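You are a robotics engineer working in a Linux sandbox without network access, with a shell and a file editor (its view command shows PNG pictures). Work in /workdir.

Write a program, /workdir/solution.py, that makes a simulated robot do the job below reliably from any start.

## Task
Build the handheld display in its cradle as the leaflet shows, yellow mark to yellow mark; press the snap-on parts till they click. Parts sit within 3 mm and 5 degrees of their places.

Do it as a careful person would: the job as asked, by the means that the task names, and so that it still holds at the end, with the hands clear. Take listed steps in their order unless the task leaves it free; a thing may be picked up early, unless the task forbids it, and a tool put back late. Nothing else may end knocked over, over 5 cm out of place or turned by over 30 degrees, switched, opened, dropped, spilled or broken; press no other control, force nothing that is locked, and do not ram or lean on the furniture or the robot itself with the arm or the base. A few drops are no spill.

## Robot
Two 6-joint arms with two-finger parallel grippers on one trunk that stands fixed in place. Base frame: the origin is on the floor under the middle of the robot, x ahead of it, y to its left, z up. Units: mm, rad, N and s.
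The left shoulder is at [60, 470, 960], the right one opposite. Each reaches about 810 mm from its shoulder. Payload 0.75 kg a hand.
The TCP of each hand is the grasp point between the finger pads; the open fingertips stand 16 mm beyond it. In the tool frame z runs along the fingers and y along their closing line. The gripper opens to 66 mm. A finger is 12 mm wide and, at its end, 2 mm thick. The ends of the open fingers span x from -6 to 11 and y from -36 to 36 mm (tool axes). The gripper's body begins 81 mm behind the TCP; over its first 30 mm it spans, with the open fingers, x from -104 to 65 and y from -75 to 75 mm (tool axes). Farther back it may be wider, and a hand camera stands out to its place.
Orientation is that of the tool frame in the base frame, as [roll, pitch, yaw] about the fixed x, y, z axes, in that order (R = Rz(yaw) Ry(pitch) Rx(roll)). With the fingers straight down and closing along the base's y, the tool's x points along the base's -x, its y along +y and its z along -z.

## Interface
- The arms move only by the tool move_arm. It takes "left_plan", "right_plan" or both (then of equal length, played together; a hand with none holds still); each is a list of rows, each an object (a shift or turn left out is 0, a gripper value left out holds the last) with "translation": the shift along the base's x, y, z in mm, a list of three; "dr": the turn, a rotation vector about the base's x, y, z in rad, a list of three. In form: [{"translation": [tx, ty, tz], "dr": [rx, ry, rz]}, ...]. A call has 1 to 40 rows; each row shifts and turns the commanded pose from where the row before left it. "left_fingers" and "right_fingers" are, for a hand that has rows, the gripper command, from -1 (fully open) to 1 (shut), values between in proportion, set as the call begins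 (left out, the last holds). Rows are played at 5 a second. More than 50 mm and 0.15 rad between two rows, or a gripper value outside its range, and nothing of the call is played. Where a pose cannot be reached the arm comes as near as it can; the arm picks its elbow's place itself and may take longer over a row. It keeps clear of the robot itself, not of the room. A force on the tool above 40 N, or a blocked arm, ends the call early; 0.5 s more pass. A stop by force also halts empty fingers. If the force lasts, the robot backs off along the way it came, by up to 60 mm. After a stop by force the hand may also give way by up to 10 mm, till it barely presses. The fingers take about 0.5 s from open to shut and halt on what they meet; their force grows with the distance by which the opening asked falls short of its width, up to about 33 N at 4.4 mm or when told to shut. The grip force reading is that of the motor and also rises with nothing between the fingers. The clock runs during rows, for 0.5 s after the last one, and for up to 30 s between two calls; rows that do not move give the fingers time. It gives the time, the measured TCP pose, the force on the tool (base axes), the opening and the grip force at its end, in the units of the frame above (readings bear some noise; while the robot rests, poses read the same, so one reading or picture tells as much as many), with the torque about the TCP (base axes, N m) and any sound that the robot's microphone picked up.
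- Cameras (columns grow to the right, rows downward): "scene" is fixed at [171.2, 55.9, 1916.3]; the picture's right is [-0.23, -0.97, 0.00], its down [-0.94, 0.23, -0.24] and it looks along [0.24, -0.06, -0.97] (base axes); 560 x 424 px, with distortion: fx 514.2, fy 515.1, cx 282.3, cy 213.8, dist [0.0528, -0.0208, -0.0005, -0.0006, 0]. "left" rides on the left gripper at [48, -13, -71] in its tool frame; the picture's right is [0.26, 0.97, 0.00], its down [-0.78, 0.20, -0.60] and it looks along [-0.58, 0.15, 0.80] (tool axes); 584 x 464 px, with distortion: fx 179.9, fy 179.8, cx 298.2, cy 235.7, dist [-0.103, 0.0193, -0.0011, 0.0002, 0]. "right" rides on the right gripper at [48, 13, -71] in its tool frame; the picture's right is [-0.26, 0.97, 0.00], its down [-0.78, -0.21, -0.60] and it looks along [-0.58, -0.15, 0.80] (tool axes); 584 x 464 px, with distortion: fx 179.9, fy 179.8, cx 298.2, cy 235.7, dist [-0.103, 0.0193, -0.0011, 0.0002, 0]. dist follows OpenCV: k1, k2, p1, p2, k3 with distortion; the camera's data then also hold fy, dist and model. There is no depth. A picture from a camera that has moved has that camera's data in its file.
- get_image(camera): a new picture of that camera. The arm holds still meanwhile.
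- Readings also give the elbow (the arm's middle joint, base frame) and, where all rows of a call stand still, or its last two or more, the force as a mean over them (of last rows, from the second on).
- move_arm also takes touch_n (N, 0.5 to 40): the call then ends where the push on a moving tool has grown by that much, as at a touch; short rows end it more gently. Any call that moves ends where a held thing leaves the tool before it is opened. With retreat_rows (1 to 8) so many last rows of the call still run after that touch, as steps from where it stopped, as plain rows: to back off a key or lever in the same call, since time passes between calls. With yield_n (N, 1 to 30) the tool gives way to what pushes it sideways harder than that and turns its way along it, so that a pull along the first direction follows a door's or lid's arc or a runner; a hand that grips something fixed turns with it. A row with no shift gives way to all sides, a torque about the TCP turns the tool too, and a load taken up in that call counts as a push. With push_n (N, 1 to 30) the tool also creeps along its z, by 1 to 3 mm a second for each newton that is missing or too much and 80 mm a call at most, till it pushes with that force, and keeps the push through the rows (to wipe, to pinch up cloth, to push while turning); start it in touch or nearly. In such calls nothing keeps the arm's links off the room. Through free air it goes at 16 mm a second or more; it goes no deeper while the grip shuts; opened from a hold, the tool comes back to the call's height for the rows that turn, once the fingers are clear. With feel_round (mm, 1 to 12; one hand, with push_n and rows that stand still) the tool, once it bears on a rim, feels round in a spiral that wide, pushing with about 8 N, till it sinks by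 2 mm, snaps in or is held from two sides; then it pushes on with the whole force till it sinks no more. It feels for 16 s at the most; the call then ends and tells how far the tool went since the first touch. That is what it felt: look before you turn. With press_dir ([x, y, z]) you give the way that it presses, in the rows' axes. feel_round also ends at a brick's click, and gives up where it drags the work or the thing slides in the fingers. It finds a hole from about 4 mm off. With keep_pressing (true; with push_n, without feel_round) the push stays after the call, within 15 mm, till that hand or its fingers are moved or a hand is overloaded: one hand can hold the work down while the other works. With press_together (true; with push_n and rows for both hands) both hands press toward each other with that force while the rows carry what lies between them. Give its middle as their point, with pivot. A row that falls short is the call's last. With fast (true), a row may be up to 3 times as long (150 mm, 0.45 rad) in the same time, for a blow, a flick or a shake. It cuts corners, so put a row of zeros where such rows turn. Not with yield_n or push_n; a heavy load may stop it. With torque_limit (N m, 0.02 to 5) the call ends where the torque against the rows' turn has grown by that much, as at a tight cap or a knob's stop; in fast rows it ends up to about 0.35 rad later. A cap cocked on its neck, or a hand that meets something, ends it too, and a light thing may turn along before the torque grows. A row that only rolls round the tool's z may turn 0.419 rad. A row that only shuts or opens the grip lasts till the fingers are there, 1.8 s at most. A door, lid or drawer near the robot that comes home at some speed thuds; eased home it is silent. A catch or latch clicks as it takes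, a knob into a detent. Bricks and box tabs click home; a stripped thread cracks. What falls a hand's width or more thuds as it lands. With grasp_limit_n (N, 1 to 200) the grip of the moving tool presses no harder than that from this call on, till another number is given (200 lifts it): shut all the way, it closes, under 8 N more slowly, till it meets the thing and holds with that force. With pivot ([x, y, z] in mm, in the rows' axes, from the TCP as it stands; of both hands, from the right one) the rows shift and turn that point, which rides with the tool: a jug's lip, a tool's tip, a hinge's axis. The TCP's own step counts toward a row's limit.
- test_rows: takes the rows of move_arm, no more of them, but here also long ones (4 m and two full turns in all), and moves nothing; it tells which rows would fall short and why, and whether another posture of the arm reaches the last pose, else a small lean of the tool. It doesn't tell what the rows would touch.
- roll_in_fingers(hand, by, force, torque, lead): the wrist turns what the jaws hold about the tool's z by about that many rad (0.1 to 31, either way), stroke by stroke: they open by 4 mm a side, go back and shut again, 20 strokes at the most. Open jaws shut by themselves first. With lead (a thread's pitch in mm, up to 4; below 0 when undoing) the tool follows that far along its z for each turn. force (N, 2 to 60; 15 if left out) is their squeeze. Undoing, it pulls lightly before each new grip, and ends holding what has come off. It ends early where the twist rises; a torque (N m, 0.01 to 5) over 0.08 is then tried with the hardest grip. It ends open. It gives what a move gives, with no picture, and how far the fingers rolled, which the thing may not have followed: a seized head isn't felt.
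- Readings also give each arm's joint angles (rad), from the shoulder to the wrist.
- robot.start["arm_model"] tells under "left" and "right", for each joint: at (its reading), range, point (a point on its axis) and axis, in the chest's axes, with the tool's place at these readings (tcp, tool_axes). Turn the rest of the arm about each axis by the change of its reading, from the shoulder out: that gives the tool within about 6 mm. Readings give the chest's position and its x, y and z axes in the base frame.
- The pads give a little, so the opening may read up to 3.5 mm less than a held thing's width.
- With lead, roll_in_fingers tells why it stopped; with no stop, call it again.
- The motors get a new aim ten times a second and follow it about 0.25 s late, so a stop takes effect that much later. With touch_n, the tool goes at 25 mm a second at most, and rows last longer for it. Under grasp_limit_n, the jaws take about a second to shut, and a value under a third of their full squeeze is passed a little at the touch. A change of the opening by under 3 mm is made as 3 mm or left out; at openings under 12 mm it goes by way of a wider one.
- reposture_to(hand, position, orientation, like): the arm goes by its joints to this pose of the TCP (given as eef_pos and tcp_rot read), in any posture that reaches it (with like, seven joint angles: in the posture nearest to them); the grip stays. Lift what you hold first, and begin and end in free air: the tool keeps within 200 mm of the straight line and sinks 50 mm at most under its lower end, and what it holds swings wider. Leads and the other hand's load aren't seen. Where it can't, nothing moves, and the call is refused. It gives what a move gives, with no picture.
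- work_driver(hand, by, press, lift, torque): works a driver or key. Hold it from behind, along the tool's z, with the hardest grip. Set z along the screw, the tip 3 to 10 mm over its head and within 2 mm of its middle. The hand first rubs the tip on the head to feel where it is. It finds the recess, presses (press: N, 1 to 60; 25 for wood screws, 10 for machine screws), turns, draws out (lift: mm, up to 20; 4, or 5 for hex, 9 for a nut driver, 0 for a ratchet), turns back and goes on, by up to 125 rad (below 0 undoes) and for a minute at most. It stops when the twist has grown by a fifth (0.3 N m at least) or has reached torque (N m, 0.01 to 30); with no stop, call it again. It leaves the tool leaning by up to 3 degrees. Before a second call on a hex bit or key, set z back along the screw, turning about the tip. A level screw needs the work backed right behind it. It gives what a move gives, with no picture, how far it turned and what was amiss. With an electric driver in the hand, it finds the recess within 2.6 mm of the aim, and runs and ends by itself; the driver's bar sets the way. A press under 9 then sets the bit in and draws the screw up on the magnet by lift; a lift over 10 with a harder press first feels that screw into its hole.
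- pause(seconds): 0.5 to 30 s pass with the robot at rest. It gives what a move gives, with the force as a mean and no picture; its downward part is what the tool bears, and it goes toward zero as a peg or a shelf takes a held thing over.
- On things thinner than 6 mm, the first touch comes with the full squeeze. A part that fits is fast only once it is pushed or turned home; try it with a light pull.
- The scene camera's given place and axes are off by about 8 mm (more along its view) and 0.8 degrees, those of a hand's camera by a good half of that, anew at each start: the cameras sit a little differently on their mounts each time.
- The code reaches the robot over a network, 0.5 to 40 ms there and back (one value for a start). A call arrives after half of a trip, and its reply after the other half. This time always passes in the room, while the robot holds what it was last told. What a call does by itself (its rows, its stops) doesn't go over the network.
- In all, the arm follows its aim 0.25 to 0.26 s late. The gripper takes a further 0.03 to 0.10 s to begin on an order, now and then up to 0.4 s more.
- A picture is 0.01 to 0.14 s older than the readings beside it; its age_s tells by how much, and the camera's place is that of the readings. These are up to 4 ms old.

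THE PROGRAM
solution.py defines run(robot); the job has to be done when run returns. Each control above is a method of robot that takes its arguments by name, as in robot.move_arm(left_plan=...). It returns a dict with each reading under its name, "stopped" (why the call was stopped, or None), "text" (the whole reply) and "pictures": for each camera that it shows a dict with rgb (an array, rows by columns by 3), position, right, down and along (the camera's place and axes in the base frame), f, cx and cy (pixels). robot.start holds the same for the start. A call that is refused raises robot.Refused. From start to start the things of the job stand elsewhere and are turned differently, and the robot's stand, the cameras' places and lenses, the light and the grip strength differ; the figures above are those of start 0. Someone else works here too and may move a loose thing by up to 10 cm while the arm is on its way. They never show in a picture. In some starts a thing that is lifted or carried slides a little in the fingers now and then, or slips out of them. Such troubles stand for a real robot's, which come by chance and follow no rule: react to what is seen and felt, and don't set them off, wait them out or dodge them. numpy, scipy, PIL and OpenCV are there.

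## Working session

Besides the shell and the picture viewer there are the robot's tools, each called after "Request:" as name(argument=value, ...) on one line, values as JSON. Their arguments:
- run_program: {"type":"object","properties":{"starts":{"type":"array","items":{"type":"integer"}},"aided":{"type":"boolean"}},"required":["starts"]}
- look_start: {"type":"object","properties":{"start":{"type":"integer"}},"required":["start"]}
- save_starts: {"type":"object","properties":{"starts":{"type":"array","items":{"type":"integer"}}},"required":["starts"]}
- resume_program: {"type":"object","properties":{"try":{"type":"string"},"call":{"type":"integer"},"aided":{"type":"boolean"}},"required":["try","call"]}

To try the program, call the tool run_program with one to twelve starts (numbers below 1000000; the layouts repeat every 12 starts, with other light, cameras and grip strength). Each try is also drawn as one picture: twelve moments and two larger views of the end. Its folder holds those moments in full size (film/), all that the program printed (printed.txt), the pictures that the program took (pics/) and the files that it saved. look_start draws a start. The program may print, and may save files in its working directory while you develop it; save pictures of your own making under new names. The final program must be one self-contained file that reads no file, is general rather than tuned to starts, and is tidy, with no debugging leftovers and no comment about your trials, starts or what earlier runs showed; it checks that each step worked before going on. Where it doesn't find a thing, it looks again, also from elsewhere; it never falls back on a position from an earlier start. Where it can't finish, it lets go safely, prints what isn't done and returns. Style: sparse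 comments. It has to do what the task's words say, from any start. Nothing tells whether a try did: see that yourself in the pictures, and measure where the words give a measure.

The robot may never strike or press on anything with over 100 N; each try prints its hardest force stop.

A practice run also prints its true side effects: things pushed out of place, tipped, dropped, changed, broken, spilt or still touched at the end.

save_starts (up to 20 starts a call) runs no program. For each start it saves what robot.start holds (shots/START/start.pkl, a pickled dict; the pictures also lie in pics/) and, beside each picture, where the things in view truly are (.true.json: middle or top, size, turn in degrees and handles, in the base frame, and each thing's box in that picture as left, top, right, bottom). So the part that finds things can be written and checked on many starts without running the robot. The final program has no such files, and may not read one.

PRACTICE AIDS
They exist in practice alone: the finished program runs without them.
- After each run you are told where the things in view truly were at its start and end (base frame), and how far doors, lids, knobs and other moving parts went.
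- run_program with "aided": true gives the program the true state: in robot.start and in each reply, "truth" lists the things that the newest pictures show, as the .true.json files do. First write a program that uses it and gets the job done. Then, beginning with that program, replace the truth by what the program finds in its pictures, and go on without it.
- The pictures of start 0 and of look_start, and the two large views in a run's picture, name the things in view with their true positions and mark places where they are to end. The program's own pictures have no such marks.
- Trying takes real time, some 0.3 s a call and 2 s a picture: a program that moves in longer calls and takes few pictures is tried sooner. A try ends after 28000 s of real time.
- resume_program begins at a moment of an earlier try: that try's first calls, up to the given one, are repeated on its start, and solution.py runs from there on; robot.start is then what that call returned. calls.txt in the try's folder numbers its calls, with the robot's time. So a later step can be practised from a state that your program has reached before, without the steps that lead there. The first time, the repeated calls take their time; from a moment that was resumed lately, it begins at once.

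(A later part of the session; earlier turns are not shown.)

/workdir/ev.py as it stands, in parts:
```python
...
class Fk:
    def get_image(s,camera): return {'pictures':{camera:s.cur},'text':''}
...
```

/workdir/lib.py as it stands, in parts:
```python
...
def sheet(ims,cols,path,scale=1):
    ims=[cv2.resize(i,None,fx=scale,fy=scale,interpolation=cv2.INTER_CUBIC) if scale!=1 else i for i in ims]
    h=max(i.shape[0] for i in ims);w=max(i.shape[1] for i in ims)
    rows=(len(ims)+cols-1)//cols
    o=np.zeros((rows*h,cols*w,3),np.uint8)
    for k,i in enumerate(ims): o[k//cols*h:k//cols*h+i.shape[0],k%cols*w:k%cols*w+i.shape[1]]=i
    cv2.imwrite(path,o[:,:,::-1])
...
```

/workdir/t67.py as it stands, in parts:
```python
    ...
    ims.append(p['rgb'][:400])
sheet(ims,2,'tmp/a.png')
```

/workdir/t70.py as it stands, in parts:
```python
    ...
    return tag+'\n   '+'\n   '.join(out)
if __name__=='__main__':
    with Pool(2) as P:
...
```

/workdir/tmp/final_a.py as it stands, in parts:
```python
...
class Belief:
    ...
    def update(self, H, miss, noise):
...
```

Request:
run_program(starts=[188,189,190,191,192,193,194,195,196,197,198,199])

```text
start 188: the program ran to its end; ended at 1678 s after 1141 calls; force stops 0; side effects: none; picture: runs/048_start188/film.png
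truly, at the start (base frame, mm): back shell middle [326.0, -147.0, 752.0], turned -111.0 degrees; round speaker middle [508.0, -358.0, 745.0], turned -127.0 degrees; white spacer middle [624.0, -225.0, 752.0], turned -90.0 degrees; white spacer middle [624.0, -277.0, 752.0], turned -90.0 degrees; white spacer middle [624.0, -329.0, 752.0], turned -90.0 degrees; white spacer middle [624.0, -381.0, 752.0], turned -90.0 degrees; circuit board middle [470.0, 315.0, 771.0], turned -94.0 degrees; light guide middle [559.0, 347.0, 758.0], turned -99.0 degrees; diffuser middle [549.0, 256.0, 757.0], turned -96.0 degrees; black screen middle [539.0, 165.0, 758.0], turned -93.0 degrees; battery middle [341.0, -297.0, 745.0], turned -64.0 degrees; backlight frame middle [454.0, 171.0, 763.0], turned -96.0 degrees; steel bezel middle [633.0, 247.0, 756.0], turned -96.0 degrees; front cover middle [489.0, -227.0, 751.0], turned -111.0 degrees; red key cap middle [674.0, -225.0, 752.0], turned -90.0 degrees; yellow key cap middle [674.0, -277.0, 752.0], turned -90.0 degrees
truly, at the end (base frame, mm): back shell middle [500.0, -9.0, 762.0], turned -90.0 degrees; circuit board middle [501.0, -9.0, 781.0], turned -90.0 degrees; black screen middle [501.0, 11.0, 779.0], turned -90.0 degrees; steel bezel middle [501.0, 11.0, 780.0], turned -89.0 degrees; front cover middle [500.0, -9.0, 775.0], turned -91.0 degrees; red key cap middle [517.0, -36.0, 793.0], turned -78.0 degrees; yellow key cap middle [501.0, -36.0, 793.0], turned -118.0 degrees; green key cap middle [485.0, -36.0, 793.0], turned -119.0 degrees; black wheel cap middle [501.0, -63.0, 795.0], turned -60.0 degrees; tare key middle [409.0, -852.0, 791.0], slid to -0.0 (shut 0.0, open 2.0); panel holder middle [549.0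, 256.0, 748.0], turned -96.0 degrees; peg holder middle [649.0, -305.0, 745.0], turned -90.0 degrees; bench scale middle [335.0, -910.0, 778.0], turned 90.0 degrees
truly, parts that move: tare key slides from 0 (shut) to 2 (open) mm: -0 at the start, -0 to -0 on the way, -0 at the end

start 189: the program ran to its end; ended at 1660 s after 1145 calls; force stops 0; side effects: none; picture: runs/048_start189/film.png
truly, at the start (base frame, mm): back shell middle [425.0, -260.0, 752.0], turned -81.0 degrees; round speaker middle [478.0, -400.0, 745.0], turned -72.0 degrees; white spacer middle [657.0, -175.0, 752.0], turned -105.0 degrees; white spacer middle [644.0, -225.0, 752.0], turned -105.0 degrees; white spacer middle [631.0, -275.0, 752.0], turned -105.0 degrees; white spacer middle [617.0, -326.0, 752.0], turned -105.0 degrees; circuit board middle [390.0, 362.0, 771.0], turned -74.0 degrees; light guide middle [463.0, 423.0, 758.0], turned -79.0 degrees; diffuser middle [485.0, 334.0, 757.0], turned -76.0 degrees; black screen middle [506.0, 244.0, 758.0], turned -73.0 degrees; battery middle [399.0, -431.0, 745.0], turned -84.0 degrees; backlight frame middle [424.0, 221.0, 763.0], turned -76.0 degrees; steel bezel middle [567.0, 354.0, 756.0], turned -76.0 degrees; front cover middle [525.0, -249.0, 751.0], turned -80.0 degrees; red key cap middle [705.0, -187.0, 752.0], turned -105.0 degrees; yellow key cap middle [692.0, -238.0, 752.0], turned -105.0 degrees
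truly, at the end (base frame, mm): back shell middle [501.0, -9.0, 762.0], turned -90.0 degrees; circuit board middle [501.0, -9.0, 781.0], turned -90.0 degrees; black screen middle [501.0, 11.0, 779.0], turned -90.0 degrees; steel bezel middle [501.0, 11.0, 780.0], turned -90.0 degrees; front cover middle [501.0, -9.0, 775.0], turned -91.0 degrees; red key cap middle [517.0, -36.0, 794.0], turned -74.0 degrees; yellow key cap middle [501.0, -36.0, 793.0], turned -133.0 degrees; green key cap middle [485.0, -36.0, 793.0], turned -139.0 degrees; black wheel cap middle [501.0, -63.0, 795.0], turned -74.0 degrees; panel holder middle [485.0, 334.0, 748.0], turned -76.0 degrees; tare key middle [409.0, -852.0, 791.0], slid to -0.0 (shut 0.0, open 2.0); bench scale middle [335.0, -910.0, 778.0], turned 90.0 degrees; peg holder middle [659.0, -258.0, 745.0], turned -104.0 degrees
truly, parts that move: tare key slides from 0 (shut) to 2 (open) mm: -0 at the start, -0 to -0 on the way, -0 at the end

start 190: the program ran to its end; ended at 1777 s after 1181 calls; force stops 0; side effects: none; picture: runs/048_start190/film.png
truly, at the start (base frame, mm): back shell middle [367.0, -185.0, 752.0], turned -56.0 degrees; round speaker middle [495.0, -400.0, 745.0], turned -90.0 degrees; white spacer middle [627.0, -227.0, 752.0], turned -92.0 degrees; white spacer middle [625.0, -279.0, 752.0], turned -92.0 degrees; white spacer middle [623.0, -330.0, 752.0], turned -92.0 degrees; white spacer middle [621.0, -382.0, 752.0], turned -92.0 degrees; circuit board middle [463.0, 367.0, 771.0], turned -101.0 degrees; light guide middle [555.0, 389.0, 758.0], turned -106.0 degrees; diffuser middle [535.0, 300.0, 757.0], turned -103.0 degrees; black screen middle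 [514.0, 210.0, 758.0], turned -100.0 degrees; battery middle [407.0, -392.0, 745.0], turned -117.0 degrees; backlight frame middle [430.0, 226.0, 763.0], turned -103.0 degrees; steel bezel middle [617.0, 280.0, 756.0], turned -103.0 degrees; front cover middle [534.0, -233.0, 751.0], turned -104.0 degrees; red key cap middle [677.0, -228.0, 752.0], turned -92.0 degrees; yellow key cap middle [675.0, -280.0, 752.0], turned -92.0 degrees
truly, at the end (base frame, mm): back shell middle [500.0, -9.0, 762.0], turned -90.0 degrees; circuit board middle [501.0, -9.0, 781.0], turned -90.0 degrees; black screen middle [501.0, 11.0, 779.0], turned -90.0 degrees; steel bezel middle [501.0, 11.0, 780.0], turned -90.0 degrees; front cover middle [500.0, -9.0, 775.0], turned -90.0 degrees; red key cap middle [517.0, -36.0, 793.0], turned -90.0 degrees; yellow key cap middle [501.0, -36.0, 793.0], turned -122.0 degrees; green key cap middle [485.0, -36.0, 793.0], turned -119.0 degrees; black wheel cap middle [501.0, -63.0, 795.0], turned -67.0 degrees; panel holder middle [535.0, 299.0, 748.0], turned -103.0 degrees; tare key middle [409.0, -852.0, 791.0], slid to -0.0 (shut 0.0, open 2.0); peg holder middle [647.0, -303.0, 745.0], turned -92.0 degrees; bench scale middle [335.0, -910.0, 778.0], turned 90.0 degrees
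truly, parts that move: tare key slides from 0 (shut) to 2 (open) mm: -0 at the start, -0 to -0 on the way, -0 at the end

start 191: the program ran to its end; ended at 1659 s after 1149 calls; force stops 0; side effects: none; picture: runs/048_start191/film.png
truly, at the start (base frame, mm): back shell middle [355.0, -150.0, 752.0], turned -124.0 degrees; round speaker middle [424.0, -415.0, 745.0], turned -124.0 degrees; circuit board middle [470.0, 325.0, 771.0], turned -86.0 degrees; light guide middle [554.0, 370.0, 758.0], turned -91.0 degrees; diffuser middle [557.0, 278.0, 757.0], turned -88.0 degrees; black screen middle [560.0, 186.0, 758.0], turned -85.0 degrees; battery middle [324.0, -403.0, 745.0], turned -81.0 degrees; backlight frame middle [475.0, 180.0, 763.0], turned -88.0 degrees; steel bezel middle [642.0, 281.0, 756.0], turned -88.0 degrees; front cover middle [500.0, -218.0, 751.0], turned -81.0 degrees; black wheel cap middle [659.0, -404.0, 754.0], turned -89.0 degrees; tare key middle [409.0, -852.0, 791.0], slid to -0.0 (shut 0.0, open 2.0); bench scale middle [335.0, -910.0, 778.0], turned 90.0 degrees; finished display module middle [650.0, -897.0, 969.0], turned -99.0 degrees; panel holder middle [557.0, 278.0, 748.0], turned -88.0 degrees; finished display module middle [646.0, -1013.0, 968.0], turned 82.0 degrees
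truly, at the end (base frame, mm): back shell middle [500.0, -10.0, 762.0], turned -90.0 degrees; circuit board middle [500.0, -10.0, 781.0], turned -90.0 degrees; black screen middle [500.0, 9.0, 779.0], turned -90.0 degrees; steel bezel middle [500.0, 10.0, 780.0], turned -90.0 degrees; front cover middle [500.0, -10.0, 775.0], turned -90.0 degrees; black wheel cap middle [500.0, -64.0, 795.0], turned -47.0 degrees; panel holder middle [557.0, 278.0, 748.0], turned -88.0 degrees; tare key middle [409.0, -852.0, 791.0], slid to -0.0 (shut 0.0, open 2.0); peg holder middle [629.0, -328.0, 745.0], turned -89.0 degrees; bench scale middle [335.0, -910.0, 778.0], turned 90.0 degrees
truly, parts that move: tare key slides from 0 (shut) to 2 (open) mm: -0 at the start, -0 to -0 on the way, -0 at the end

start 192: the program ran to its end; ended at 1607 s after 1104 calls; force stops 0; side effects: none; picture: runs/048_start192/film.png
truly, at the start (base frame, mm): back shell middle [356.0, -126.0, 752.0], turned -111.0 degrees; round speaker middle [441.0, -402.0, 745.0], turned -122.0 degrees; white spacer middle [631.0, -244.0, 752.0], turned -87.0 degrees; white spacer middle [634.0, -296.0, 752.0], turned -87.0 degrees; white spacer middle [636.0, -348.0, 752.0], turned -87.0 degrees; white spacer middle [639.0, -400.0, 752.0], turned -87.0 degrees; circuit board middle [342.0, 342.0, 771.0], turned -100.0 degrees; light guide middle [434.0, 365.0, 758.0], turned -105.0 degrees; diffuser middle [414.0, 275.0, 757.0], turned -102.0 degrees; black screen middle [395.0, 185.0, 758.0], turned -99.0 degrees; battery middle [372.0, -347.0, 745.0], turned -84.0 degrees; backlight frame middle [311.0, 200.0, 763.0], turned -102.0 degrees; steel bezel middle [497.0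, 257.0, 756.0], turned -102.0 degrees; front cover middle [475.0, -222.0, 751.0], turned -102.0 degrees; red key cap middle [681.0, -241.0, 752.0], turned -87.0 degrees; yellow key cap middle [684.0, -293.0, 752.0], turned -87.0 degrees
truly, at the end (base frame, mm): back shell middle [500.0, -9.0, 762.0], turned -90.0 degrees; circuit board middle [501.0, -9.0, 781.0], turned -90.0 degrees; black screen middle [501.0, 12.0, 779.0], turned -89.0 degrees; steel bezel middle [501.0, 11.0, 780.0], turned -89.0 degrees; front cover middle [500.0, -9.0, 775.0], turned -91.0 degrees; red key cap middle [517.0, -36.0, 793.0], turned -73.0 degrees; yellow key cap middle [501.0, -36.0, 793.0], turned -122.0 degrees; green key cap middle [485.0, -36.0, 793.0], turned -101.0 degrees; black wheel cap middle [501.0, -63.0, 795.0], turned -42.0 degrees; panel holder middle [414.0, 275.0, 748.0], turned -102.0 degrees; tare key middle [409.0, -852.0, 791.0], slid to -0.0 (shut 0.0, open 2.0); peg holder middle [661.0, -319.0, 745.0], turned -87.0 degrees; bench scale middle [335.0, -910.0, 778.0], turned 90.0 degrees
truly, parts that move: tare key slides from 0 (shut) to 2 (open) mm: -0 at the start, -0 to -0 on the way, -0 at the end

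start 193: the program ran to its end; ended at 1698 s after 1160 calls; force stops 0; side effects: none; picture: runs/048_start193/film.png
truly, at the start (base frame, mm): back shell middle [367.0, -188.0, 752.0], turned -75.0 degrees; round speaker middle [514.0, -385.0, 745.0], turned -105.0 degrees; white spacer middle [628.0, -217.0, 752.0], turned -86.0 degrees; white spacer middle [631.0, -269.0, 752.0], turned -86.0 degrees; white spacer middle [634.0, -320.0, 752.0], turned -86.0 degrees; white spacer middle [637.0, -372.0, 752.0], turned -86.0 degrees; circuit board middle [401.0, 339.0, 771.0], turned -74.0 degrees; light guide middle [474.0, 400.0, 758.0], turned -79.0 degrees; diffuser middle [496.0, 311.0, 757.0], turned -76.0 degrees; black screen middle [518.0, 221.0, 758.0], turned -73.0 degrees; battery middle [462.0, -358.0, 745.0], turned -94.0 degrees; backlight frame middle [436.0, 198.0, 763.0], turned -76.0 degrees; steel bezel middle [578.0, 331.0, 756.0], turned -76.0 degrees; front cover middle [525.0, -208.0, 751.0], turned -97.0 degrees; red key cap middle [677.0, -213.0, 752.0], turned -86.0 degrees; yellow key cap middle [681.0, -265.0, 752.0], turned -86.0 degrees
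truly, at the end (base frame, mm): back shell middle [500.0, -9.0, 762.0], turned -90.0 degrees; circuit board middle [501.0, -9.0, 781.0], turned -90.0 degrees; black screen middle [501.0, 11.0, 779.0], turned -91.0 degrees; steel bezel middle [501.0, 11.0, 780.0], turned -91.0 degrees; front cover middle [500.0, -9.0, 775.0], turned -90.0 degrees; red key cap middle [516.0, -36.0, 793.0], turned -70.0 degrees; yellow key cap middle [500.0, -36.0, 793.0], turned -93.0 degrees; green key cap middle [484.0, -36.0, 793.0], turned -117.0 degrees; black wheel cap middle [500.0, -63.0, 795.0], turned -52.0 degrees; panel holder middle [496.0, 311.0, 748.0], turned -76.0 degrees; tare key middle [409.0, -852.0, 791.0], slid to -0.0 (shut 0.0, open 2.0); peg holder middle [655.0, -293.0, 745.0], turned -85.0 degrees; bench scale middle [335.0, -910.0, 778.0], turned 90.0 degrees
truly, parts that move: tare key slides from 0 (shut) to 2 (open) mm: -0 at the start, -0 to -0 on the way, -0 at the end

start 194: the program ran to its end; ended at 1649 s after 1084 calls; force stops 0; side effects: none; picture: runs/048_start194/film.png
truly, at the start (base frame, mm): back shell middle [398.0, -260.0, 752.0], turned -73.0 degrees; round speaker middle [557.0, -339.0, 745.0], turned -88.0 degrees; white spacer middle [611.0, -257.0, 752.0], turned -87.0 degrees; white spacer middle [614.0, -309.0, 752.0], turned -87.0 degrees; white spacer middle [617.0, -361.0, 752.0], turned -87.0 degrees; white spacer middle [619.0, -413.0, 752.0], turned -87.0 degrees; circuit board middle [398.0, 345.0, 771.0], turned -71.0 degrees; light guide middle [467.0, 410.0, 758.0], turned -76.0 degrees; diffuser middle [494.0, 322.0, 757.0], turned -73.0 degrees; black screen middle [520.0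, 233.0, 758.0], turned -70.0 degrees; battery middle [456.0, -430.0, 745.0], turned -109.0 degrees; backlight frame middle [439.0, 206.0, 763.0], turned -73.0 degrees; steel bezel middle [575.0, 346.0, 756.0], turned -73.0 degrees; front cover middle [517.0, -217.0, 751.0], turned -70.0 degrees; red key cap middle [661.0, -255.0, 752.0], turned -87.0 degrees; yellow key cap middle [664.0, -307.0, 752.0], turned -87.0 degrees
truly, at the end (base frame, mm): back shell middle [500.0, -9.0, 762.0], turned -90.0 degrees; circuit board middle [501.0, -9.0, 781.0], turned -90.0 degrees; black screen middle [501.0, 12.0, 779.0], turned -91.0 degrees; steel bezel middle [501.0, 11.0, 780.0], turned -90.0 degrees; front cover middle [500.0, -9.0, 775.0], turned -90.0 degrees; red key cap middle [517.0, -35.0, 793.0], turned -73.0 degrees; yellow key cap middle [501.0, -36.0, 793.0], turned -116.0 degrees; green key cap middle [485.0, -36.0, 793.0], turned -114.0 degrees; black wheel cap middle [501.0, -63.0, 795.0], turned -40.0 degrees; panel holder middle [494.0, 322.0, 748.0], turned -73.0 degrees; tare key middle [409.0, -852.0, 791.0], slid to -0.0 (shut 0.0, open 2.0); peg holder middle [639.0, -334.0, 745.0], turned -87.0 degrees; bench scale middle [335.0, -910.0, 778.0], turned 90.0 degrees
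truly, parts that move: tare key slides from 0 (shut) to 2 (open) mm: -0 at the start, -0 to -0 on the way, -0 at the end

start 195: the program ran to its end; ended at 1633 s after 1115 calls; force stops 0; side effects: none; picture: runs/048_start195/film.png
truly, at the start (base frame, mm): back shell middle [368.0, -240.0, 752.0], turned -99.0 degrees; round speaker middle [490.0, -441.0, 745.0], turned -77.0 degrees; white spacer middle [615.0, -292.0, 752.0], turned -89.0 degrees; white spacer middle [616.0, -344.0, 752.0], turned -89.0 degrees; white spacer middle [618.0, -396.0, 752.0], turned -89.0 degrees; circuit board middle [440.0, 408.0, 771.0], turned -109.0 degrees; light guide middle [534.0, 418.0, 758.0], turned -114.0 degrees; diffuser middle [502.0, 331.0, 757.0], turned -111.0 degrees; black screen middle [470.0, 245.0, 758.0], turned -108.0 degrees; battery middle [379.0, -370.0, 745.0], turned -73.0 degrees; backlight frame middle [389.0, 272.0, 763.0], turned -111.0 degrees; steel bezel middle [582.0, 302.0, 756.0], turned -111.0 degrees; front cover middle [519.0, -223.0, 751.0], turned -104.0 degrees; red key cap middle [664.0, -238.0, 752.0], turned -89.0 degrees; yellow key cap middle [665.0, -290.0, 752.0], turned -89.0 degrees; green key cap middle [666.0, -342.0, 752.0], turned -89.0 degrees
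truly, at the end (base frame, mm): back shell middle [500.0, -9.0, 762.0], turned -90.0 degrees; circuit board middle [501.0, -9.0, 781.0], turned -90.0 degrees; black screen middle [501.0, 11.0, 779.0], turned -90.0 degrees; steel bezel middle [501.0, 11.0, 780.0], turned -90.0 degrees; front cover middle [500.0, -9.0, 775.0], turned -90.0 degrees; panel holder middle [502.0, 331.0, 748.0], turned -111.0 degrees; tare key middle [409.0, -852.0, 791.0], slid to -0.0 (shut 0.0, open 2.0); peg holder middle [641.0, -319.0, 745.0], turned -89.0 degrees; bench scale middle [335.0, -910.0, 778.0], turned 90.0 degrees
truly, parts that move: tare key slides from 0 (shut) to 2 (open) mm: -0 at the start, -0 to -0 on the way, -0 at the end

start 196: the program ran to its end; ended at 1636 s after 1136 calls; force stops 0; side effects: none; picture: runs/048_start196/film.png
truly, at the start (base frame, mm): back shell middle [411.0, -209.0, 752.0], turned -76.0 degrees; round speaker middle [517.0, -355.0, 745.0], turned -91.0 degrees; white spacer middle [612.0, -278.0, 752.0], turned -90.0 degrees; white spacer middle [612.0, -330.0, 752.0], turned -90.0 degrees; white spacer middle [612.0, -382.0, 752.0], turned -90.0 degrees; circuit board middle [474.0, 340.0, 771.0], turned -86.0 degrees; light guide middle [558.0, 385.0, 758.0], turned -91.0 degrees; diffuser middle [561.0, 293.0, 757.0], turned -88.0 degrees; black screen middle [564.0, 201.0, 758.0], turned -85.0 degrees; battery middle [383.0, -392.0, 745.0], turned -115.0 degrees; backlight frame middle [479.0, 195.0, 763.0], turned -88.0 degrees; steel bezel middle [646.0, 295.0, 756.0], turned -88.0 degrees; front cover middle [543.0, -231.0, 751.0], turned -90.0 degrees; red key cap middle [662.0, -226.0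, 752.0], turned -90.0 degrees; green key cap middle [662.0, -330.0, 752.0], turned -90.0 degrees; black wheel cap middle [662.0, -382.0, 754.0], turned -90.0 degrees
truly, at the end (base frame, mm): back shell middle [500.0, -9.0, 762.0], turned -90.0 degrees; circuit board middle [501.0, -9.0, 781.0], turned -90.0 degrees; black screen middle [501.0, 11.0, 779.0], turned -91.0 degrees; steel bezel middle [501.0, 11.0, 779.0], turned -91.0 degrees; front cover middle [500.0, -9.0, 775.0], turned -90.0 degrees; red key cap middle [518.0, -36.0, 794.0], turned -74.0 degrees; green key cap middle [485.0, -36.0, 793.0], turned -118.0 degrees; black wheel cap middle [501.0, -63.0, 795.0], turned -59.0 degrees; panel holder middle [561.0, 293.0, 748.0], turned -88.0 degrees; tare key middle [409.0, -852.0, 791.0], slid to -0.0 (shut 0.0, open 2.0); peg holder middle [638.0, -304.0, 745.0], turned -89.0 degrees; bench scale middle [335.0, -910.0, 778.0], turned 90.0 degrees
truly, parts that move: tare key slides from 0 (shut) to 2 (open) mm: -0 at the start, -0 to -0 on the way, -0 at the end

start 197: the program ran to its end; ended at 1596 s after 1067 calls; force stops 0; side effects: none; picture: runs/048_start197/film.png
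truly, at the start (base frame, mm): back shell middle [443.0, -231.0, 752.0], turned -78.0 degrees; round speaker middle [434.0, -431.0, 745.0], turned -93.0 degrees; white spacer middle [614.0, -255.0, 752.0], turned -74.0 degrees; white spacer middle [628.0, -305.0, 752.0], turned -74.0 degrees; white spacer middle [643.0, -355.0, 752.0], turned -74.0 degrees; white spacer middle [658.0, -405.0, 752.0], turned -74.0 degrees; circuit board middle [350.0, 302.0, 771.0], turned -88.0 degrees; light guide middle [436.0, 343.0, 758.0], turned -93.0 degrees; diffuser middle [435.0, 251.0, 757.0], turned -90.0 degrees; black screen middle [434.0, 159.0, 758.0], turned -87.0 degrees; battery middle [329.0, -398.0, 745.0], turned -119.0 degrees; backlight frame middle [349.0, 157.0, 763.0], turned -90.0 degrees; steel bezel middle [520.0, 250.0, 756.0], turned -90.0 degrees; front cover middle [535.0, -235.0, 751.0], turned -88.0 degrees; red key cap middle [662.0, -241.0, 752.0], turned -74.0 degrees; yellow key cap middle [676.0, -291.0, 752.0], turned -74.0 degrees
truly, at the end (base frame, mm): back shell middle [500.0, -9.0, 762.0], turned -90.0 degrees; circuit board middle [501.0, -9.0, 781.0], turned -90.0 degrees; black screen middle [502.0, 11.0, 779.0], turned -89.0 degrees; steel bezel middle [501.0, 11.0, 780.0], turned -89.0 degrees; front cover middle [500.0, -9.0, 775.0], turned -91.0 degrees; yellow key cap middle [501.0, -36.0, 793.0], turned -95.0 degrees; green key cap middle [485.0, -36.0, 793.0], turned -102.0 degrees; black wheel cap middle [501.0, -63.0, 795.0], turned -42.0 degrees; panel holder middle [435.0, 251.0, 748.0], turned -90.0 degrees; tare key middle [409.0, -852.0, 791.0], slid to -0.0 (shut 0.0, open 2.0); peg holder middle [659.0,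 -323.0, 745.0], turned -73.0 degrees; bench scale middle [335.0, -910.0, 778.0], turned 90.0 degrees
truly, parts that move: tare key slides from 0 (shut) to 2 (open) mm: -0 at the start, -0 to -0 on the way, -0 at the end

start 198: the program ran to its end; ended at 2283 s after 1368 calls; force stops 0; side effects: none; picture: runs/048_start198/film.png
truly, at the start (base frame, mm): back shell middle [423.0, -239.0, 752.0], turned -105.0 degrees; round speaker middle [503.0, -395.0, 745.0], turned -77.0 degrees; white spacer middle [619.0, -227.0, 752.0], turned -88.0 degrees; white spacer middle [621.0, -279.0, 752.0], turned -88.0 degrees; white spacer middle [622.0, -331.0, 752.0], turned -88.0 degrees; white spacer middle [624.0, -383.0, 752.0], turned -88.0 degrees; circuit board middle [432.0, 340.0, 771.0], turned -65.0 degrees; light guide middle [494.0, 413.0, 758.0], turned -70.0 degrees; diffuser middle [530.0, 328.0, 757.0], turned -67.0 degrees; black screen middle [567.0, 244.0, 758.0], turned -64.0 degrees; battery middle [444.0, -396.0, 745.0], turned -76.0 degrees; backlight frame middle [490.0, 207.0, 763.0], turned -67.0 degrees; steel bezel middle [608.0, 362.0, 756.0], turned -67.0 degrees; front cover middle [525.0, -284.0, 751.0], turned -94.0 degrees; red key cap middle [669.0, -226.0, 752.0], turned -88.0 degrees; yellow key cap middle [671.0, -278.0, 752.0], turned -88.0 degrees
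truly, at the end (base frame, mm): back shell middle [500.0, -10.0, 762.0], turned -90.0 degrees; circuit board middle [500.0, -10.0, 781.0], turned -90.0 degrees; black screen middle [501.0, 10.0, 779.0], turned -89.0 degrees; steel bezel middle [500.0, 10.0, 780.0], turned -90.0 degrees; front cover middle [500.0, -10.0, 775.0], turned -91.0 degrees; red key cap middle [516.0, -37.0, 793.0], turned -73.0 degrees; yellow key cap middle [500.0, -37.0, 793.0], turned -117.0 degrees; green key cap middle [484.0, -37.0, 793.0], turned -118.0 degrees; black wheel cap middle [500.0, -64.0, 795.0], turned -60.0 degrees; panel holder middle [530.0, 328.0, 748.0], turned -67.0 degrees; tare key middle [409.0, -852.0, 791.0], slid to -0.0 (shut 0.0, open 2.0); peg holder middle [645.0, -305.0, 745.0], turned -88.0 degrees; bench scale middle [335.0, -910.0, 778.0], turned 90.0 degrees
truly, parts that move: tare key slides from 0 (shut) to 2 (open) mm: -0 at the start, -0 to -0 on the way, -0 at the end

start 199: the program ran to its end; ended at 1613 s after 1081 calls; force stops 0; side effects: none; picture: runs/048_start199/film.png
truly, at the start (base frame, mm): back shell middle [341.0, -216.0, 752.0], turned -102.0 degrees; round speaker middle [490.0, -365.0, 745.0], turned -57.0 degrees; white spacer middle [616.0, -226.0, 752.0], turned -93.0 degrees; white spacer middle [613.0, -278.0, 752.0], turned -93.0 degrees; white spacer middle [610.0, -330.0, 752.0], turned -93.0 degrees; white spacer middle [608.0, -382.0, 752.0], turned -93.0 degrees; circuit board middle [453.0, 327.0, 771.0], turned -87.0 degrees; light guide middle [537.0, 370.0, 758.0], turned -92.0 degrees; diffuser middle [538.0, 278.0, 757.0], turned -89.0 degrees; black screen middle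 [539.0, 186.0, 758.0], turned -86.0 degrees; battery middle [405.0, -356.0, 745.0], turned -64.0 degrees; backlight frame middle [454.0, 182.0, 763.0], turned -89.0 degrees; steel bezel middle [623.0, 279.0, 756.0], turned -89.0 degrees; front cover middle [520.0, -218.0, 751.0], turned -96.0 degrees; red key cap middle [665.0, -228.0, 752.0], turned -93.0 degrees; yellow key cap middle [663.0, -280.0, 752.0], turned -93.0 degrees
truly, at the end (base frame, mm): back shell middle [500.0, -9.0, 762.0], turned -90.0 degrees; circuit board middle [501.0, -9.0, 781.0], turned -90.0 degrees; black screen middle [501.0, 11.0, 779.0], turned -89.0 degrees; steel bezel middle [501.0, 11.0, 780.0], turned -89.0 degrees; front cover middle [500.0, -9.0, 775.0], turned -91.0 degrees; red key cap middle [517.0, -36.0, 793.0], turned -79.0 degrees; yellow key cap middle [501.0, -36.0, 793.0], turned -123.0 degrees; green key cap middle [485.0, -36.0, 793.0], turned -125.0 degrees; black wheel cap middle [501.0, -63.0, 795.0], turned -48.0 degrees; panel holder middle [538.0, 278.0, 748.0], turned -89.0 degrees; tare key middle [409.0, -852.0, 791.0], slid to -0.0 (shut 0.0, open 2.0); peg holder middle [633.0, -306.0, 745.0], turned -94.0 degrees; bench scale middle [335.0, -910.0, 778.0], turned 90.0 degrees
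truly, parts that move: tare key slides from 0 (shut) to 2 (open) mm: -0 at the start, -0 to -0 on the way, -0 at the end
```

```bash
cd /workdir; for d in runs/048_*; do echo "$d printed: $(wc -c < $d/printed.txt) pics: $(ls $d/pics/*.png | wc -l) other: $(grep -v 'move_arm$\|get_image$\|reposture_to$' $d/calls.txt | head -5 | tr '\n' '|')"; done; ls runs/048_start198 runs/048_start198/film; ls runs/048_start198/pics | head -8; cat runs/048_start198/pics/$(ls runs/048_start198/pics | grep json | sed -n 20p) | head -c 900; df -h /workdir | tail -1
```

```text
runs/048_start188 printed: 0 pics: 153 other: 
runs/048_start189 printed: 0 pics: 148 other: 
runs/048_start190 printed: 0 pics: 162 other: 
runs/048_start191 printed: 0 pics: 154 other: 
runs/048_start192 printed: 0 pics: 143 other: 
runs/048_start193 printed: 0 pics: 155 other: 
runs/048_start194 printed: 0 pics: 148 other: 
runs/048_start195 printed: 0 pics: 149 other: 
runs/048_start196 printed: 0 pics: 149 other: 
runs/048_start197 printed: 0 pics: 143 other: 
runs/048_start198 printed: 0 pics: 194 other: 
runs/048_start199 printed: 0 pics: 143 other: 
runs/048_start198:
calls.txt
film
film.png
pics
printed.txt
solution.py

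runs/048_start198/film:
00_0s.png
01_50s.png
02_152s.png
03_251s.png
04_352s.png
05_489s.png
06_806s.png
07_1107s.png
08_1434s.png
09_1676s.png
10_1958s.png
11_2283s.png
000_left.json
000_left.png
000_right.json
000_right.png
000_scene.json
000_scene.png
003_left.json
003_left.png
{"position": [442.3, -41.3, 932.8], "right": [0.185, -0.9813, -0.053], "down": [-0.9594, -0.192, 0.2066], "along": [-0.213, 0.0126, -0.977], "f": 179.9, "cx": 298.2, "cy": 235.7, "fy": 179.8, "dist": [-0.103, 0.0193, -0.0011, 0.0002, 0], "model": "radial", "age_s": 0.11}/dev/vda        252G   21G   61G  25% /
```

View /workdir/runs/048_start198/film.png

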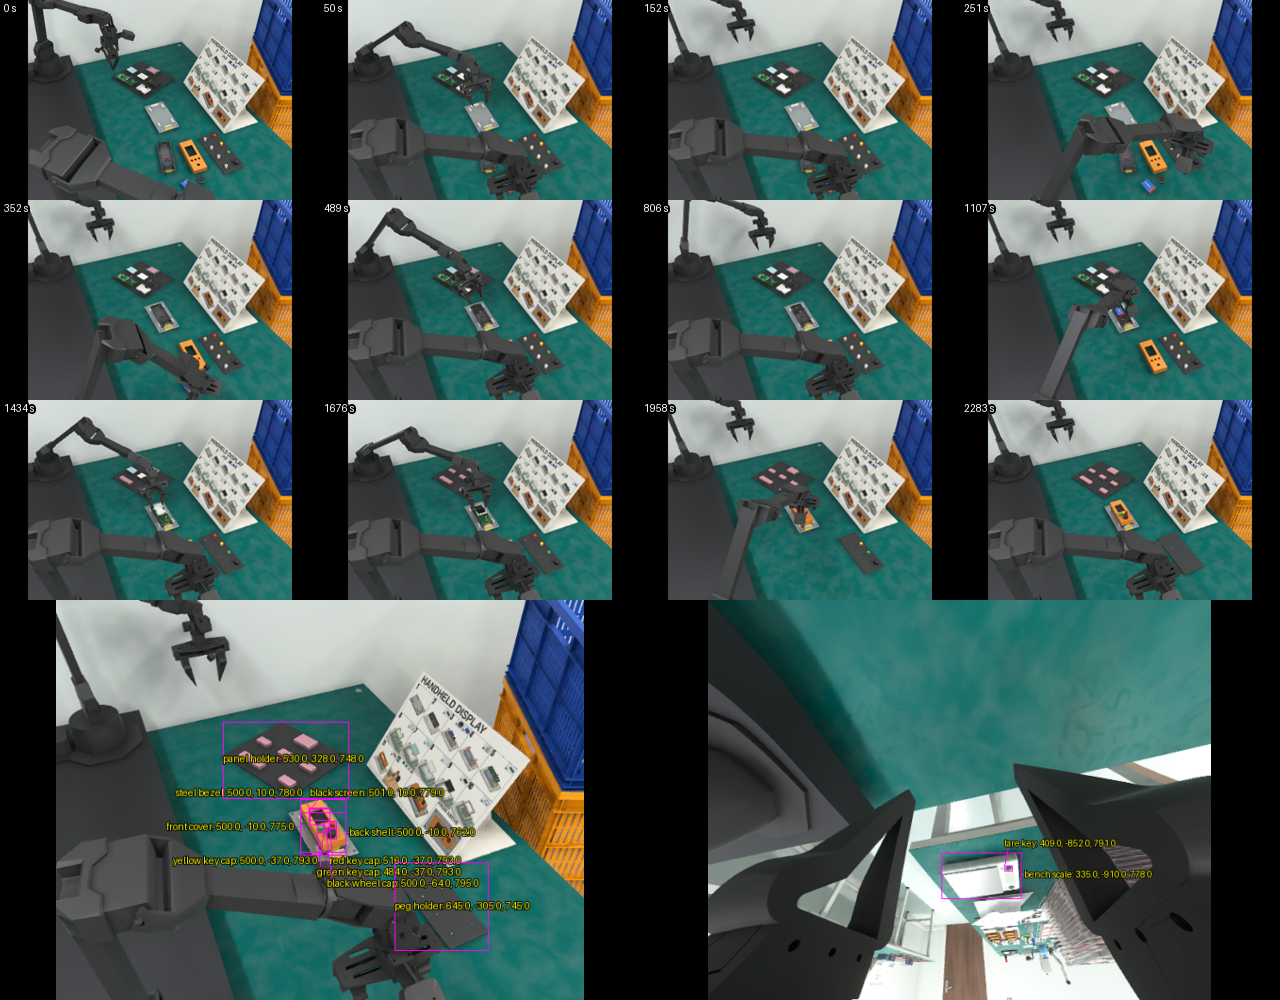

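```bash
cd /workdir && cat > fs.py <<'E'
# fs.py RUN_start from to [step] : contact sheet of a clean run's pictures
import sys,glob,json,os,cv2,numpy as np
from lib import sheet
def load(d):
    out=[]
    for f in sorted(glob.glob(d+'/pics/*.png'),key=lambda f:int(os.path.basename(f).split('_')[0])):
        n=int(os.path.basename(f).split('_')[0]);j=json.load(open(f[:-3]+'json'));j.update(n=n,file=f,side=f[:-4].split('_')[-1])
        if n: out.append(j)
    return out
def rgb(j): return cv2.imread(j['file'])[...,::-1].copy()
if __name__=='__main__':
    d=glob.glob('runs/'+sys.argv[1]+'*')[0];a,b=map(int,sys.argv[2:4]);st=int(sys.argv[4]) if len(sys.argv)>4 else 1
    ims=[]
    for j in [j for j in load(d) if a<=j['n']<=b][::st][:30]:
        im=cv2.resize(rgb(j)[:380,40:540],None,fx=.55,fy=.55,interpolation=cv2.INTER_AREA);cv2.putText(im,'%d %s'%(j['n'],j['side'][0]),(3,16),0,.55,(255,255,0),2);ims.append(im)
    sheet(ims,6,'tmp/a.png')
E
python3 - <<'E'
import sys;sys.path.insert(0,'/workdir')
from fs import *
print([(j['n'],j['side'][0],*[int(x) for x in j['position']]) for j in load('/workdir/runs/048_start198') if 60<j['n']<480])
E
python3 fs.py 048_start198 95 260
```

```text
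[(61, 'r', 486, -188, 955), (64, 'r', 601, -242, 968), (67, 'r', 617, -386, 968), (70, 'r', 486, -309, 956), (73, 'r', 487, -428, 955), (79, 'r', 421, -275, 889), (82, 'r', 431, -237, 862), (97, 'r', 387, -1, 919), (100, 'r', 508, -8, 892), (102, 'r', 508, -8, 874), (116, 'r', 495, -9, 919), (121, 'r', 483, -426, 886), (124, 'r', 510, -395, 860), (139, 'r', 397, 4, 918), (142, 'r', 516, -31, 891), (144, 'r', 516, -31, 871), (196, 'r', 495, -37, 928), (201, 'r', 494, -75, 928), (207, 'r', 528, 8, 928), (213, 'l', 504, 35, 885), (220, 'r', 487, -69, 961), (225, 'r', 485, -190, 952), (231, 'r', 604, -243, 969), (236, 'r', 619, -386, 966), (242, 'r', 485, -311, 956), (247, 'r', 484, -430, 957), (253, 'r', 305, -282, 971), (258, 'r', 337, -11, 968), (264, 'l', 490, 71, 961), (268, 'l', 556, 261, 894), (275, 'l', 491, 191, 955), (280, 'l', 607, 247, 968), (286, 'l', 622, 390, 967), (291, 'l', 492, 311, 957), (296, 'l', 492, 430, 957), (301, 'l', 592, 409, 880), (307, 'l', 312, 281, 972), (313, 'l', 342, 11, 966), (317, 'l', 506, 33, 884), (325, 'r', 462, 0, 896), (328, 'r', 501, 11, 876), (340, 'r', 398, 2, 918), (343, 'r', 518, -31, 889), (345, 'r', 516, -32, 870), (378, 'r', 494, -36, 923), (382, 'r', 464, -434, 885), (385, 'r', 452, -392, 860), (402, 'r', 423, -419, 933), (405, 'r', 442, -404, 875), (406, 'r', 443, -404, 876), (411, 'r', 462, -426, 883), (414, 'r', 454, -389, 860), (430, 'r', 388, 0, 919), (433, 'r', 508, 13, 887), (435, 'r', 508, 12, 866), (473, 'r', 495, 12, 924)]
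```

View /workdir/tmp/a.png

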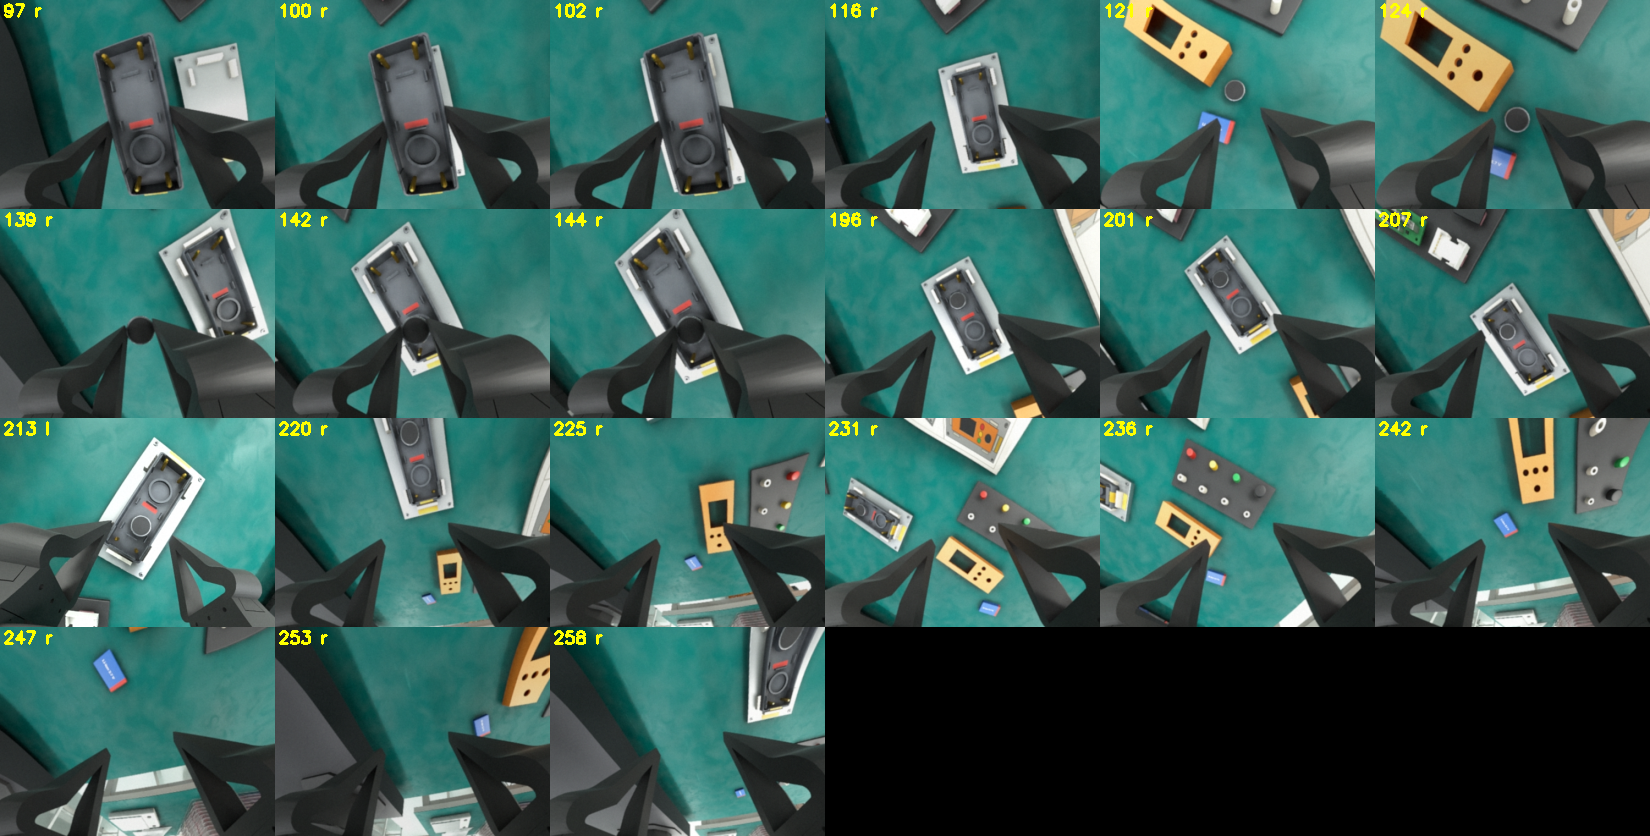

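```bash
cd /workdir && python3 fs.py 048_start198 315 480; awk 'NR>=143 && NR<=197 {printf "%s:%.1f%s ", $1, $2-p, ($4=="move_arm"?"":substr($4,1,3)); p=$2} END{print ""}' runs/048_start198/calls.txt;  awk 'NR>=344 && NR<=403 {printf "%s:%.1f%s ", $1, $2-p, ($4=="move_arm"?"":substr($4,1,3)); p=$2} END{print ""}' runs/048_start198/calls.txt
```

```text
143:409.7 144:1.5 145:0.8 146:0.7 147:0.7 148:0.8 149:0.7 150:1.1 151:2.1 152:2.2 153:0.7rep 154:1.8 155:1.5 156:0.8 157:0.7 158:0.7 159:0.7 160:0.8 161:0.7 162:1.1 163:2.1 164:2.8 165:0.7rep 166:1.4 167:0.9 168:0.0get 169:1.6 170:1.1 171:1.4 172:1.3 173:0.0get 174:14.8 175:1.3 176:2.6 177:1.1 178:0.0get 179:19.4 180:1.1 181:5.8 182:1.9 183:0.0get 184:11.7 185:5.6 186:1.1 187:5.0 188:1.1 189:0.0get 190:17.7 191:1.4 192:2.1 193:1.4 194:0.0get 195:15.9 196:1.4 197:3.0 
344:979.5get 345:0.8 346:0.8 347:0.7 348:0.7 349:0.7 350:0.8 351:0.7 352:3.1 353:3.0 354:1.2 355:0.7rep 356:1.7 357:1.4 358:3.5 359:1.3 360:0.0get 361:8.1 362:2.9 363:0.0get 364:5.3get 365:3.4 366:3.7 367:2.2 368:1.5 369:0.0get 370:2.2 371:1.6 372:0.0get 373:0.8 374:0.7 375:0.8 376:0.7 377:0.7 378:0.7 379:0.8 380:0.7 381:0.7 382:3.2 383:3.1 384:1.2 385:4.7 386:1.2 387:0.0get 388:2.9 389:1.7 390:0.0get 391:1.7 392:0.0get 393:1.0 394:0.7 395:0.7 396:0.8 397:0.7 398:0.7 399:0.8 400:0.7 401:0.7 402:0.7 403:0.8 
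```

View /workdir/tmp/a.png

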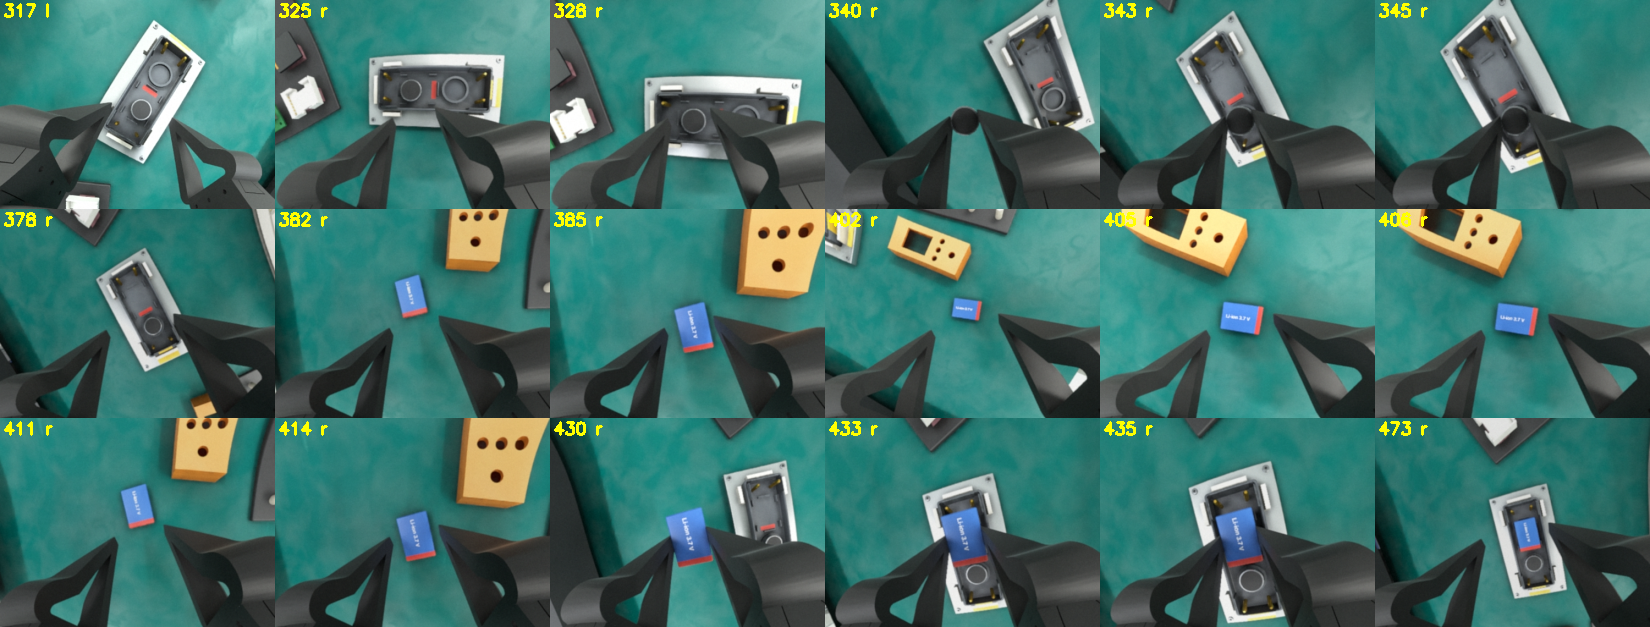

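```bash
cd /workdir && awk 'NR>=110 && NR<=169 {printf "%s:%.1f%s ", $1, $2-p, ($4=="move_arm"?"":substr($4,1,3)); p=$2} END{print ""}' runs/048_start198/calls.txt; head -3 runs/048_start198/calls.txt
cat > solution.py <<'E'
def run(robot):
    s = robot.start
    print({k: s[k] for k in s if k.startswith("right") and "joint" not in k}, s.get("stopped"))
    print([(t["name"], t["centre"], t.get("tilt")) for t in s.get("truth", []) if "speaker" in t["name"]])
    r = robot.get_image(camera="right")
    print([(t["name"], t["centre"], t.get("tilt")) for t in r.get("truth", []) if "speaker" in t["name"] or "shell" in t["name"]])
E
```

```text
110:370.1 111:1.1 112:5.0 113:1.1 114:0.1get 115:2.2 116:1.5 117:0.0get 118:1.8 119:0.1get 120:1.0 121:0.7 122:0.7 123:0.8 124:0.7 125:0.7 126:0.8 127:0.7 128:0.7 129:0.7 130:2.5 131:2.1 132:1.8 133:1.5 134:0.7 135:0.7 136:0.8 137:0.7 138:0.8 139:1.1 140:2.1 141:1.9 142:0.8rep 143:1.7 144:1.5 145:0.8 146:0.7 147:0.7 148:0.8 149:0.7 150:1.1 151:2.1 152:2.2 153:0.7rep 154:1.8 155:1.5 156:0.8 157:0.7 158:0.7 159:0.7 160:0.8 161:0.7 162:1.1 163:2.1 164:2.8 165:0.7rep 166:1.4 167:0.9 168:0.0get 169:1.6 
1 2.0 s reposture_to
2 4.3 s reposture_to
3 4.3 s get_image
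```

Request:
resume_program(try="048_start198", call=131, aided=true)

```text
start 198: the program ran to its end; ended at 395 s after 1 calls; force stops 0; side effects: unit shell is still touched; picture: runs/049_start198/film.png
truly, at the start (base frame, mm): back shell middle [423.0, -239.0, 752.0], turned -105.0 degrees; round speaker middle [503.0, -395.0, 745.0], turned -77.0 degrees; white spacer middle [619.0, -227.0, 752.0], turned -88.0 degrees; white spacer middle [621.0, -279.0, 752.0], turned -88.0 degrees; white spacer middle [622.0, -331.0, 752.0], turned -88.0 degrees; white spacer middle [624.0, -383.0, 752.0], turned -88.0 degrees; circuit board middle [432.0, 340.0, 771.0], turned -65.0 degrees; light guide middle [494.0, 413.0, 758.0], turned -70.0 degrees; diffuser middle [530.0, 328.0, 757.0], turned -67.0 degrees; black screen middle [567.0, 244.0, 758.0], turned -64.0 degrees; battery middle [444.0, -396.0, 745.0], turned -76.0 degrees; backlight frame middle [490.0, 207.0, 763.0], turned -67.0 degrees; steel bezel middle [608.0, 362.0, 756.0], turned -67.0 degrees; front cover middle [525.0, -284.0, 751.0], turned -94.0 degrees; red key cap middle [669.0, -226.0, 752.0], turned -88.0 degrees; yellow key cap middle [671.0, -278.0, 752.0], turned -88.0 degrees
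truly, at the end (base frame, mm): back shell middle [500.0, -11.0, 795.0], turned -90.0 degrees; round speaker middle [501.0, -41.0, 792.0], turned -47.0 degrees; white spacer middle [619.0, -227.0, 752.0], turned -88.0 degrees; white spacer middle [621.0, -279.0, 752.0], turned -88.0 degrees; white spacer middle [622.0, -331.0, 752.0], turned -88.0 degrees; white spacer middle [624.0, -383.0, 752.0], turned -88.0 degrees; circuit board middle [432.0, 340.0, 771.0], turned -65.0 degrees; light guide middle [494.0, 413.0, 758.0], turned -70.0 degrees; diffuser middle [530.0, 328.0, 757.0], turned -67.0 degrees; black screen middle [567.0, 244.0, 758.0], turned -64.0 degrees; battery middle [444.0, -396.0, 745.0], turned -76.0 degrees; backlight frame middle [490.0, 207.0, 763.0], turned -67.0 degrees; steel bezel middle [608.0, 362.0, 756.0], turned -67.0 degrees; front cover middle [525.0, -284.0, 751.0], turned -94.0 degrees; red key cap middle [669.0, -226.0, 752.0], turned -88.0 degrees; yellow key cap middle [671.0, -278.0, 752.0], turned -88.0 degrees
{'right_eef_pos': [498.6, -46.8, 801.5], 'right_tcp_rot': [-3.117, -0.381, 1.393], 'right_contact_force': [0.1, 0.4, -5.9], 'right_ft_torque': [0.13, -0.11, -0.03], 'right_gripper_width': 33.6, 'right_grip_force': 27.1, 'right_elbow': [273.1, -297.1, 1095.0]} None
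[('round speaker', [501.0, -41.0, 792.0], 1)]
[('back shell', [500.0, -11.0, 795.0], 1), ('round speaker', [501.0, -41.0, 792.0], 1)]
```

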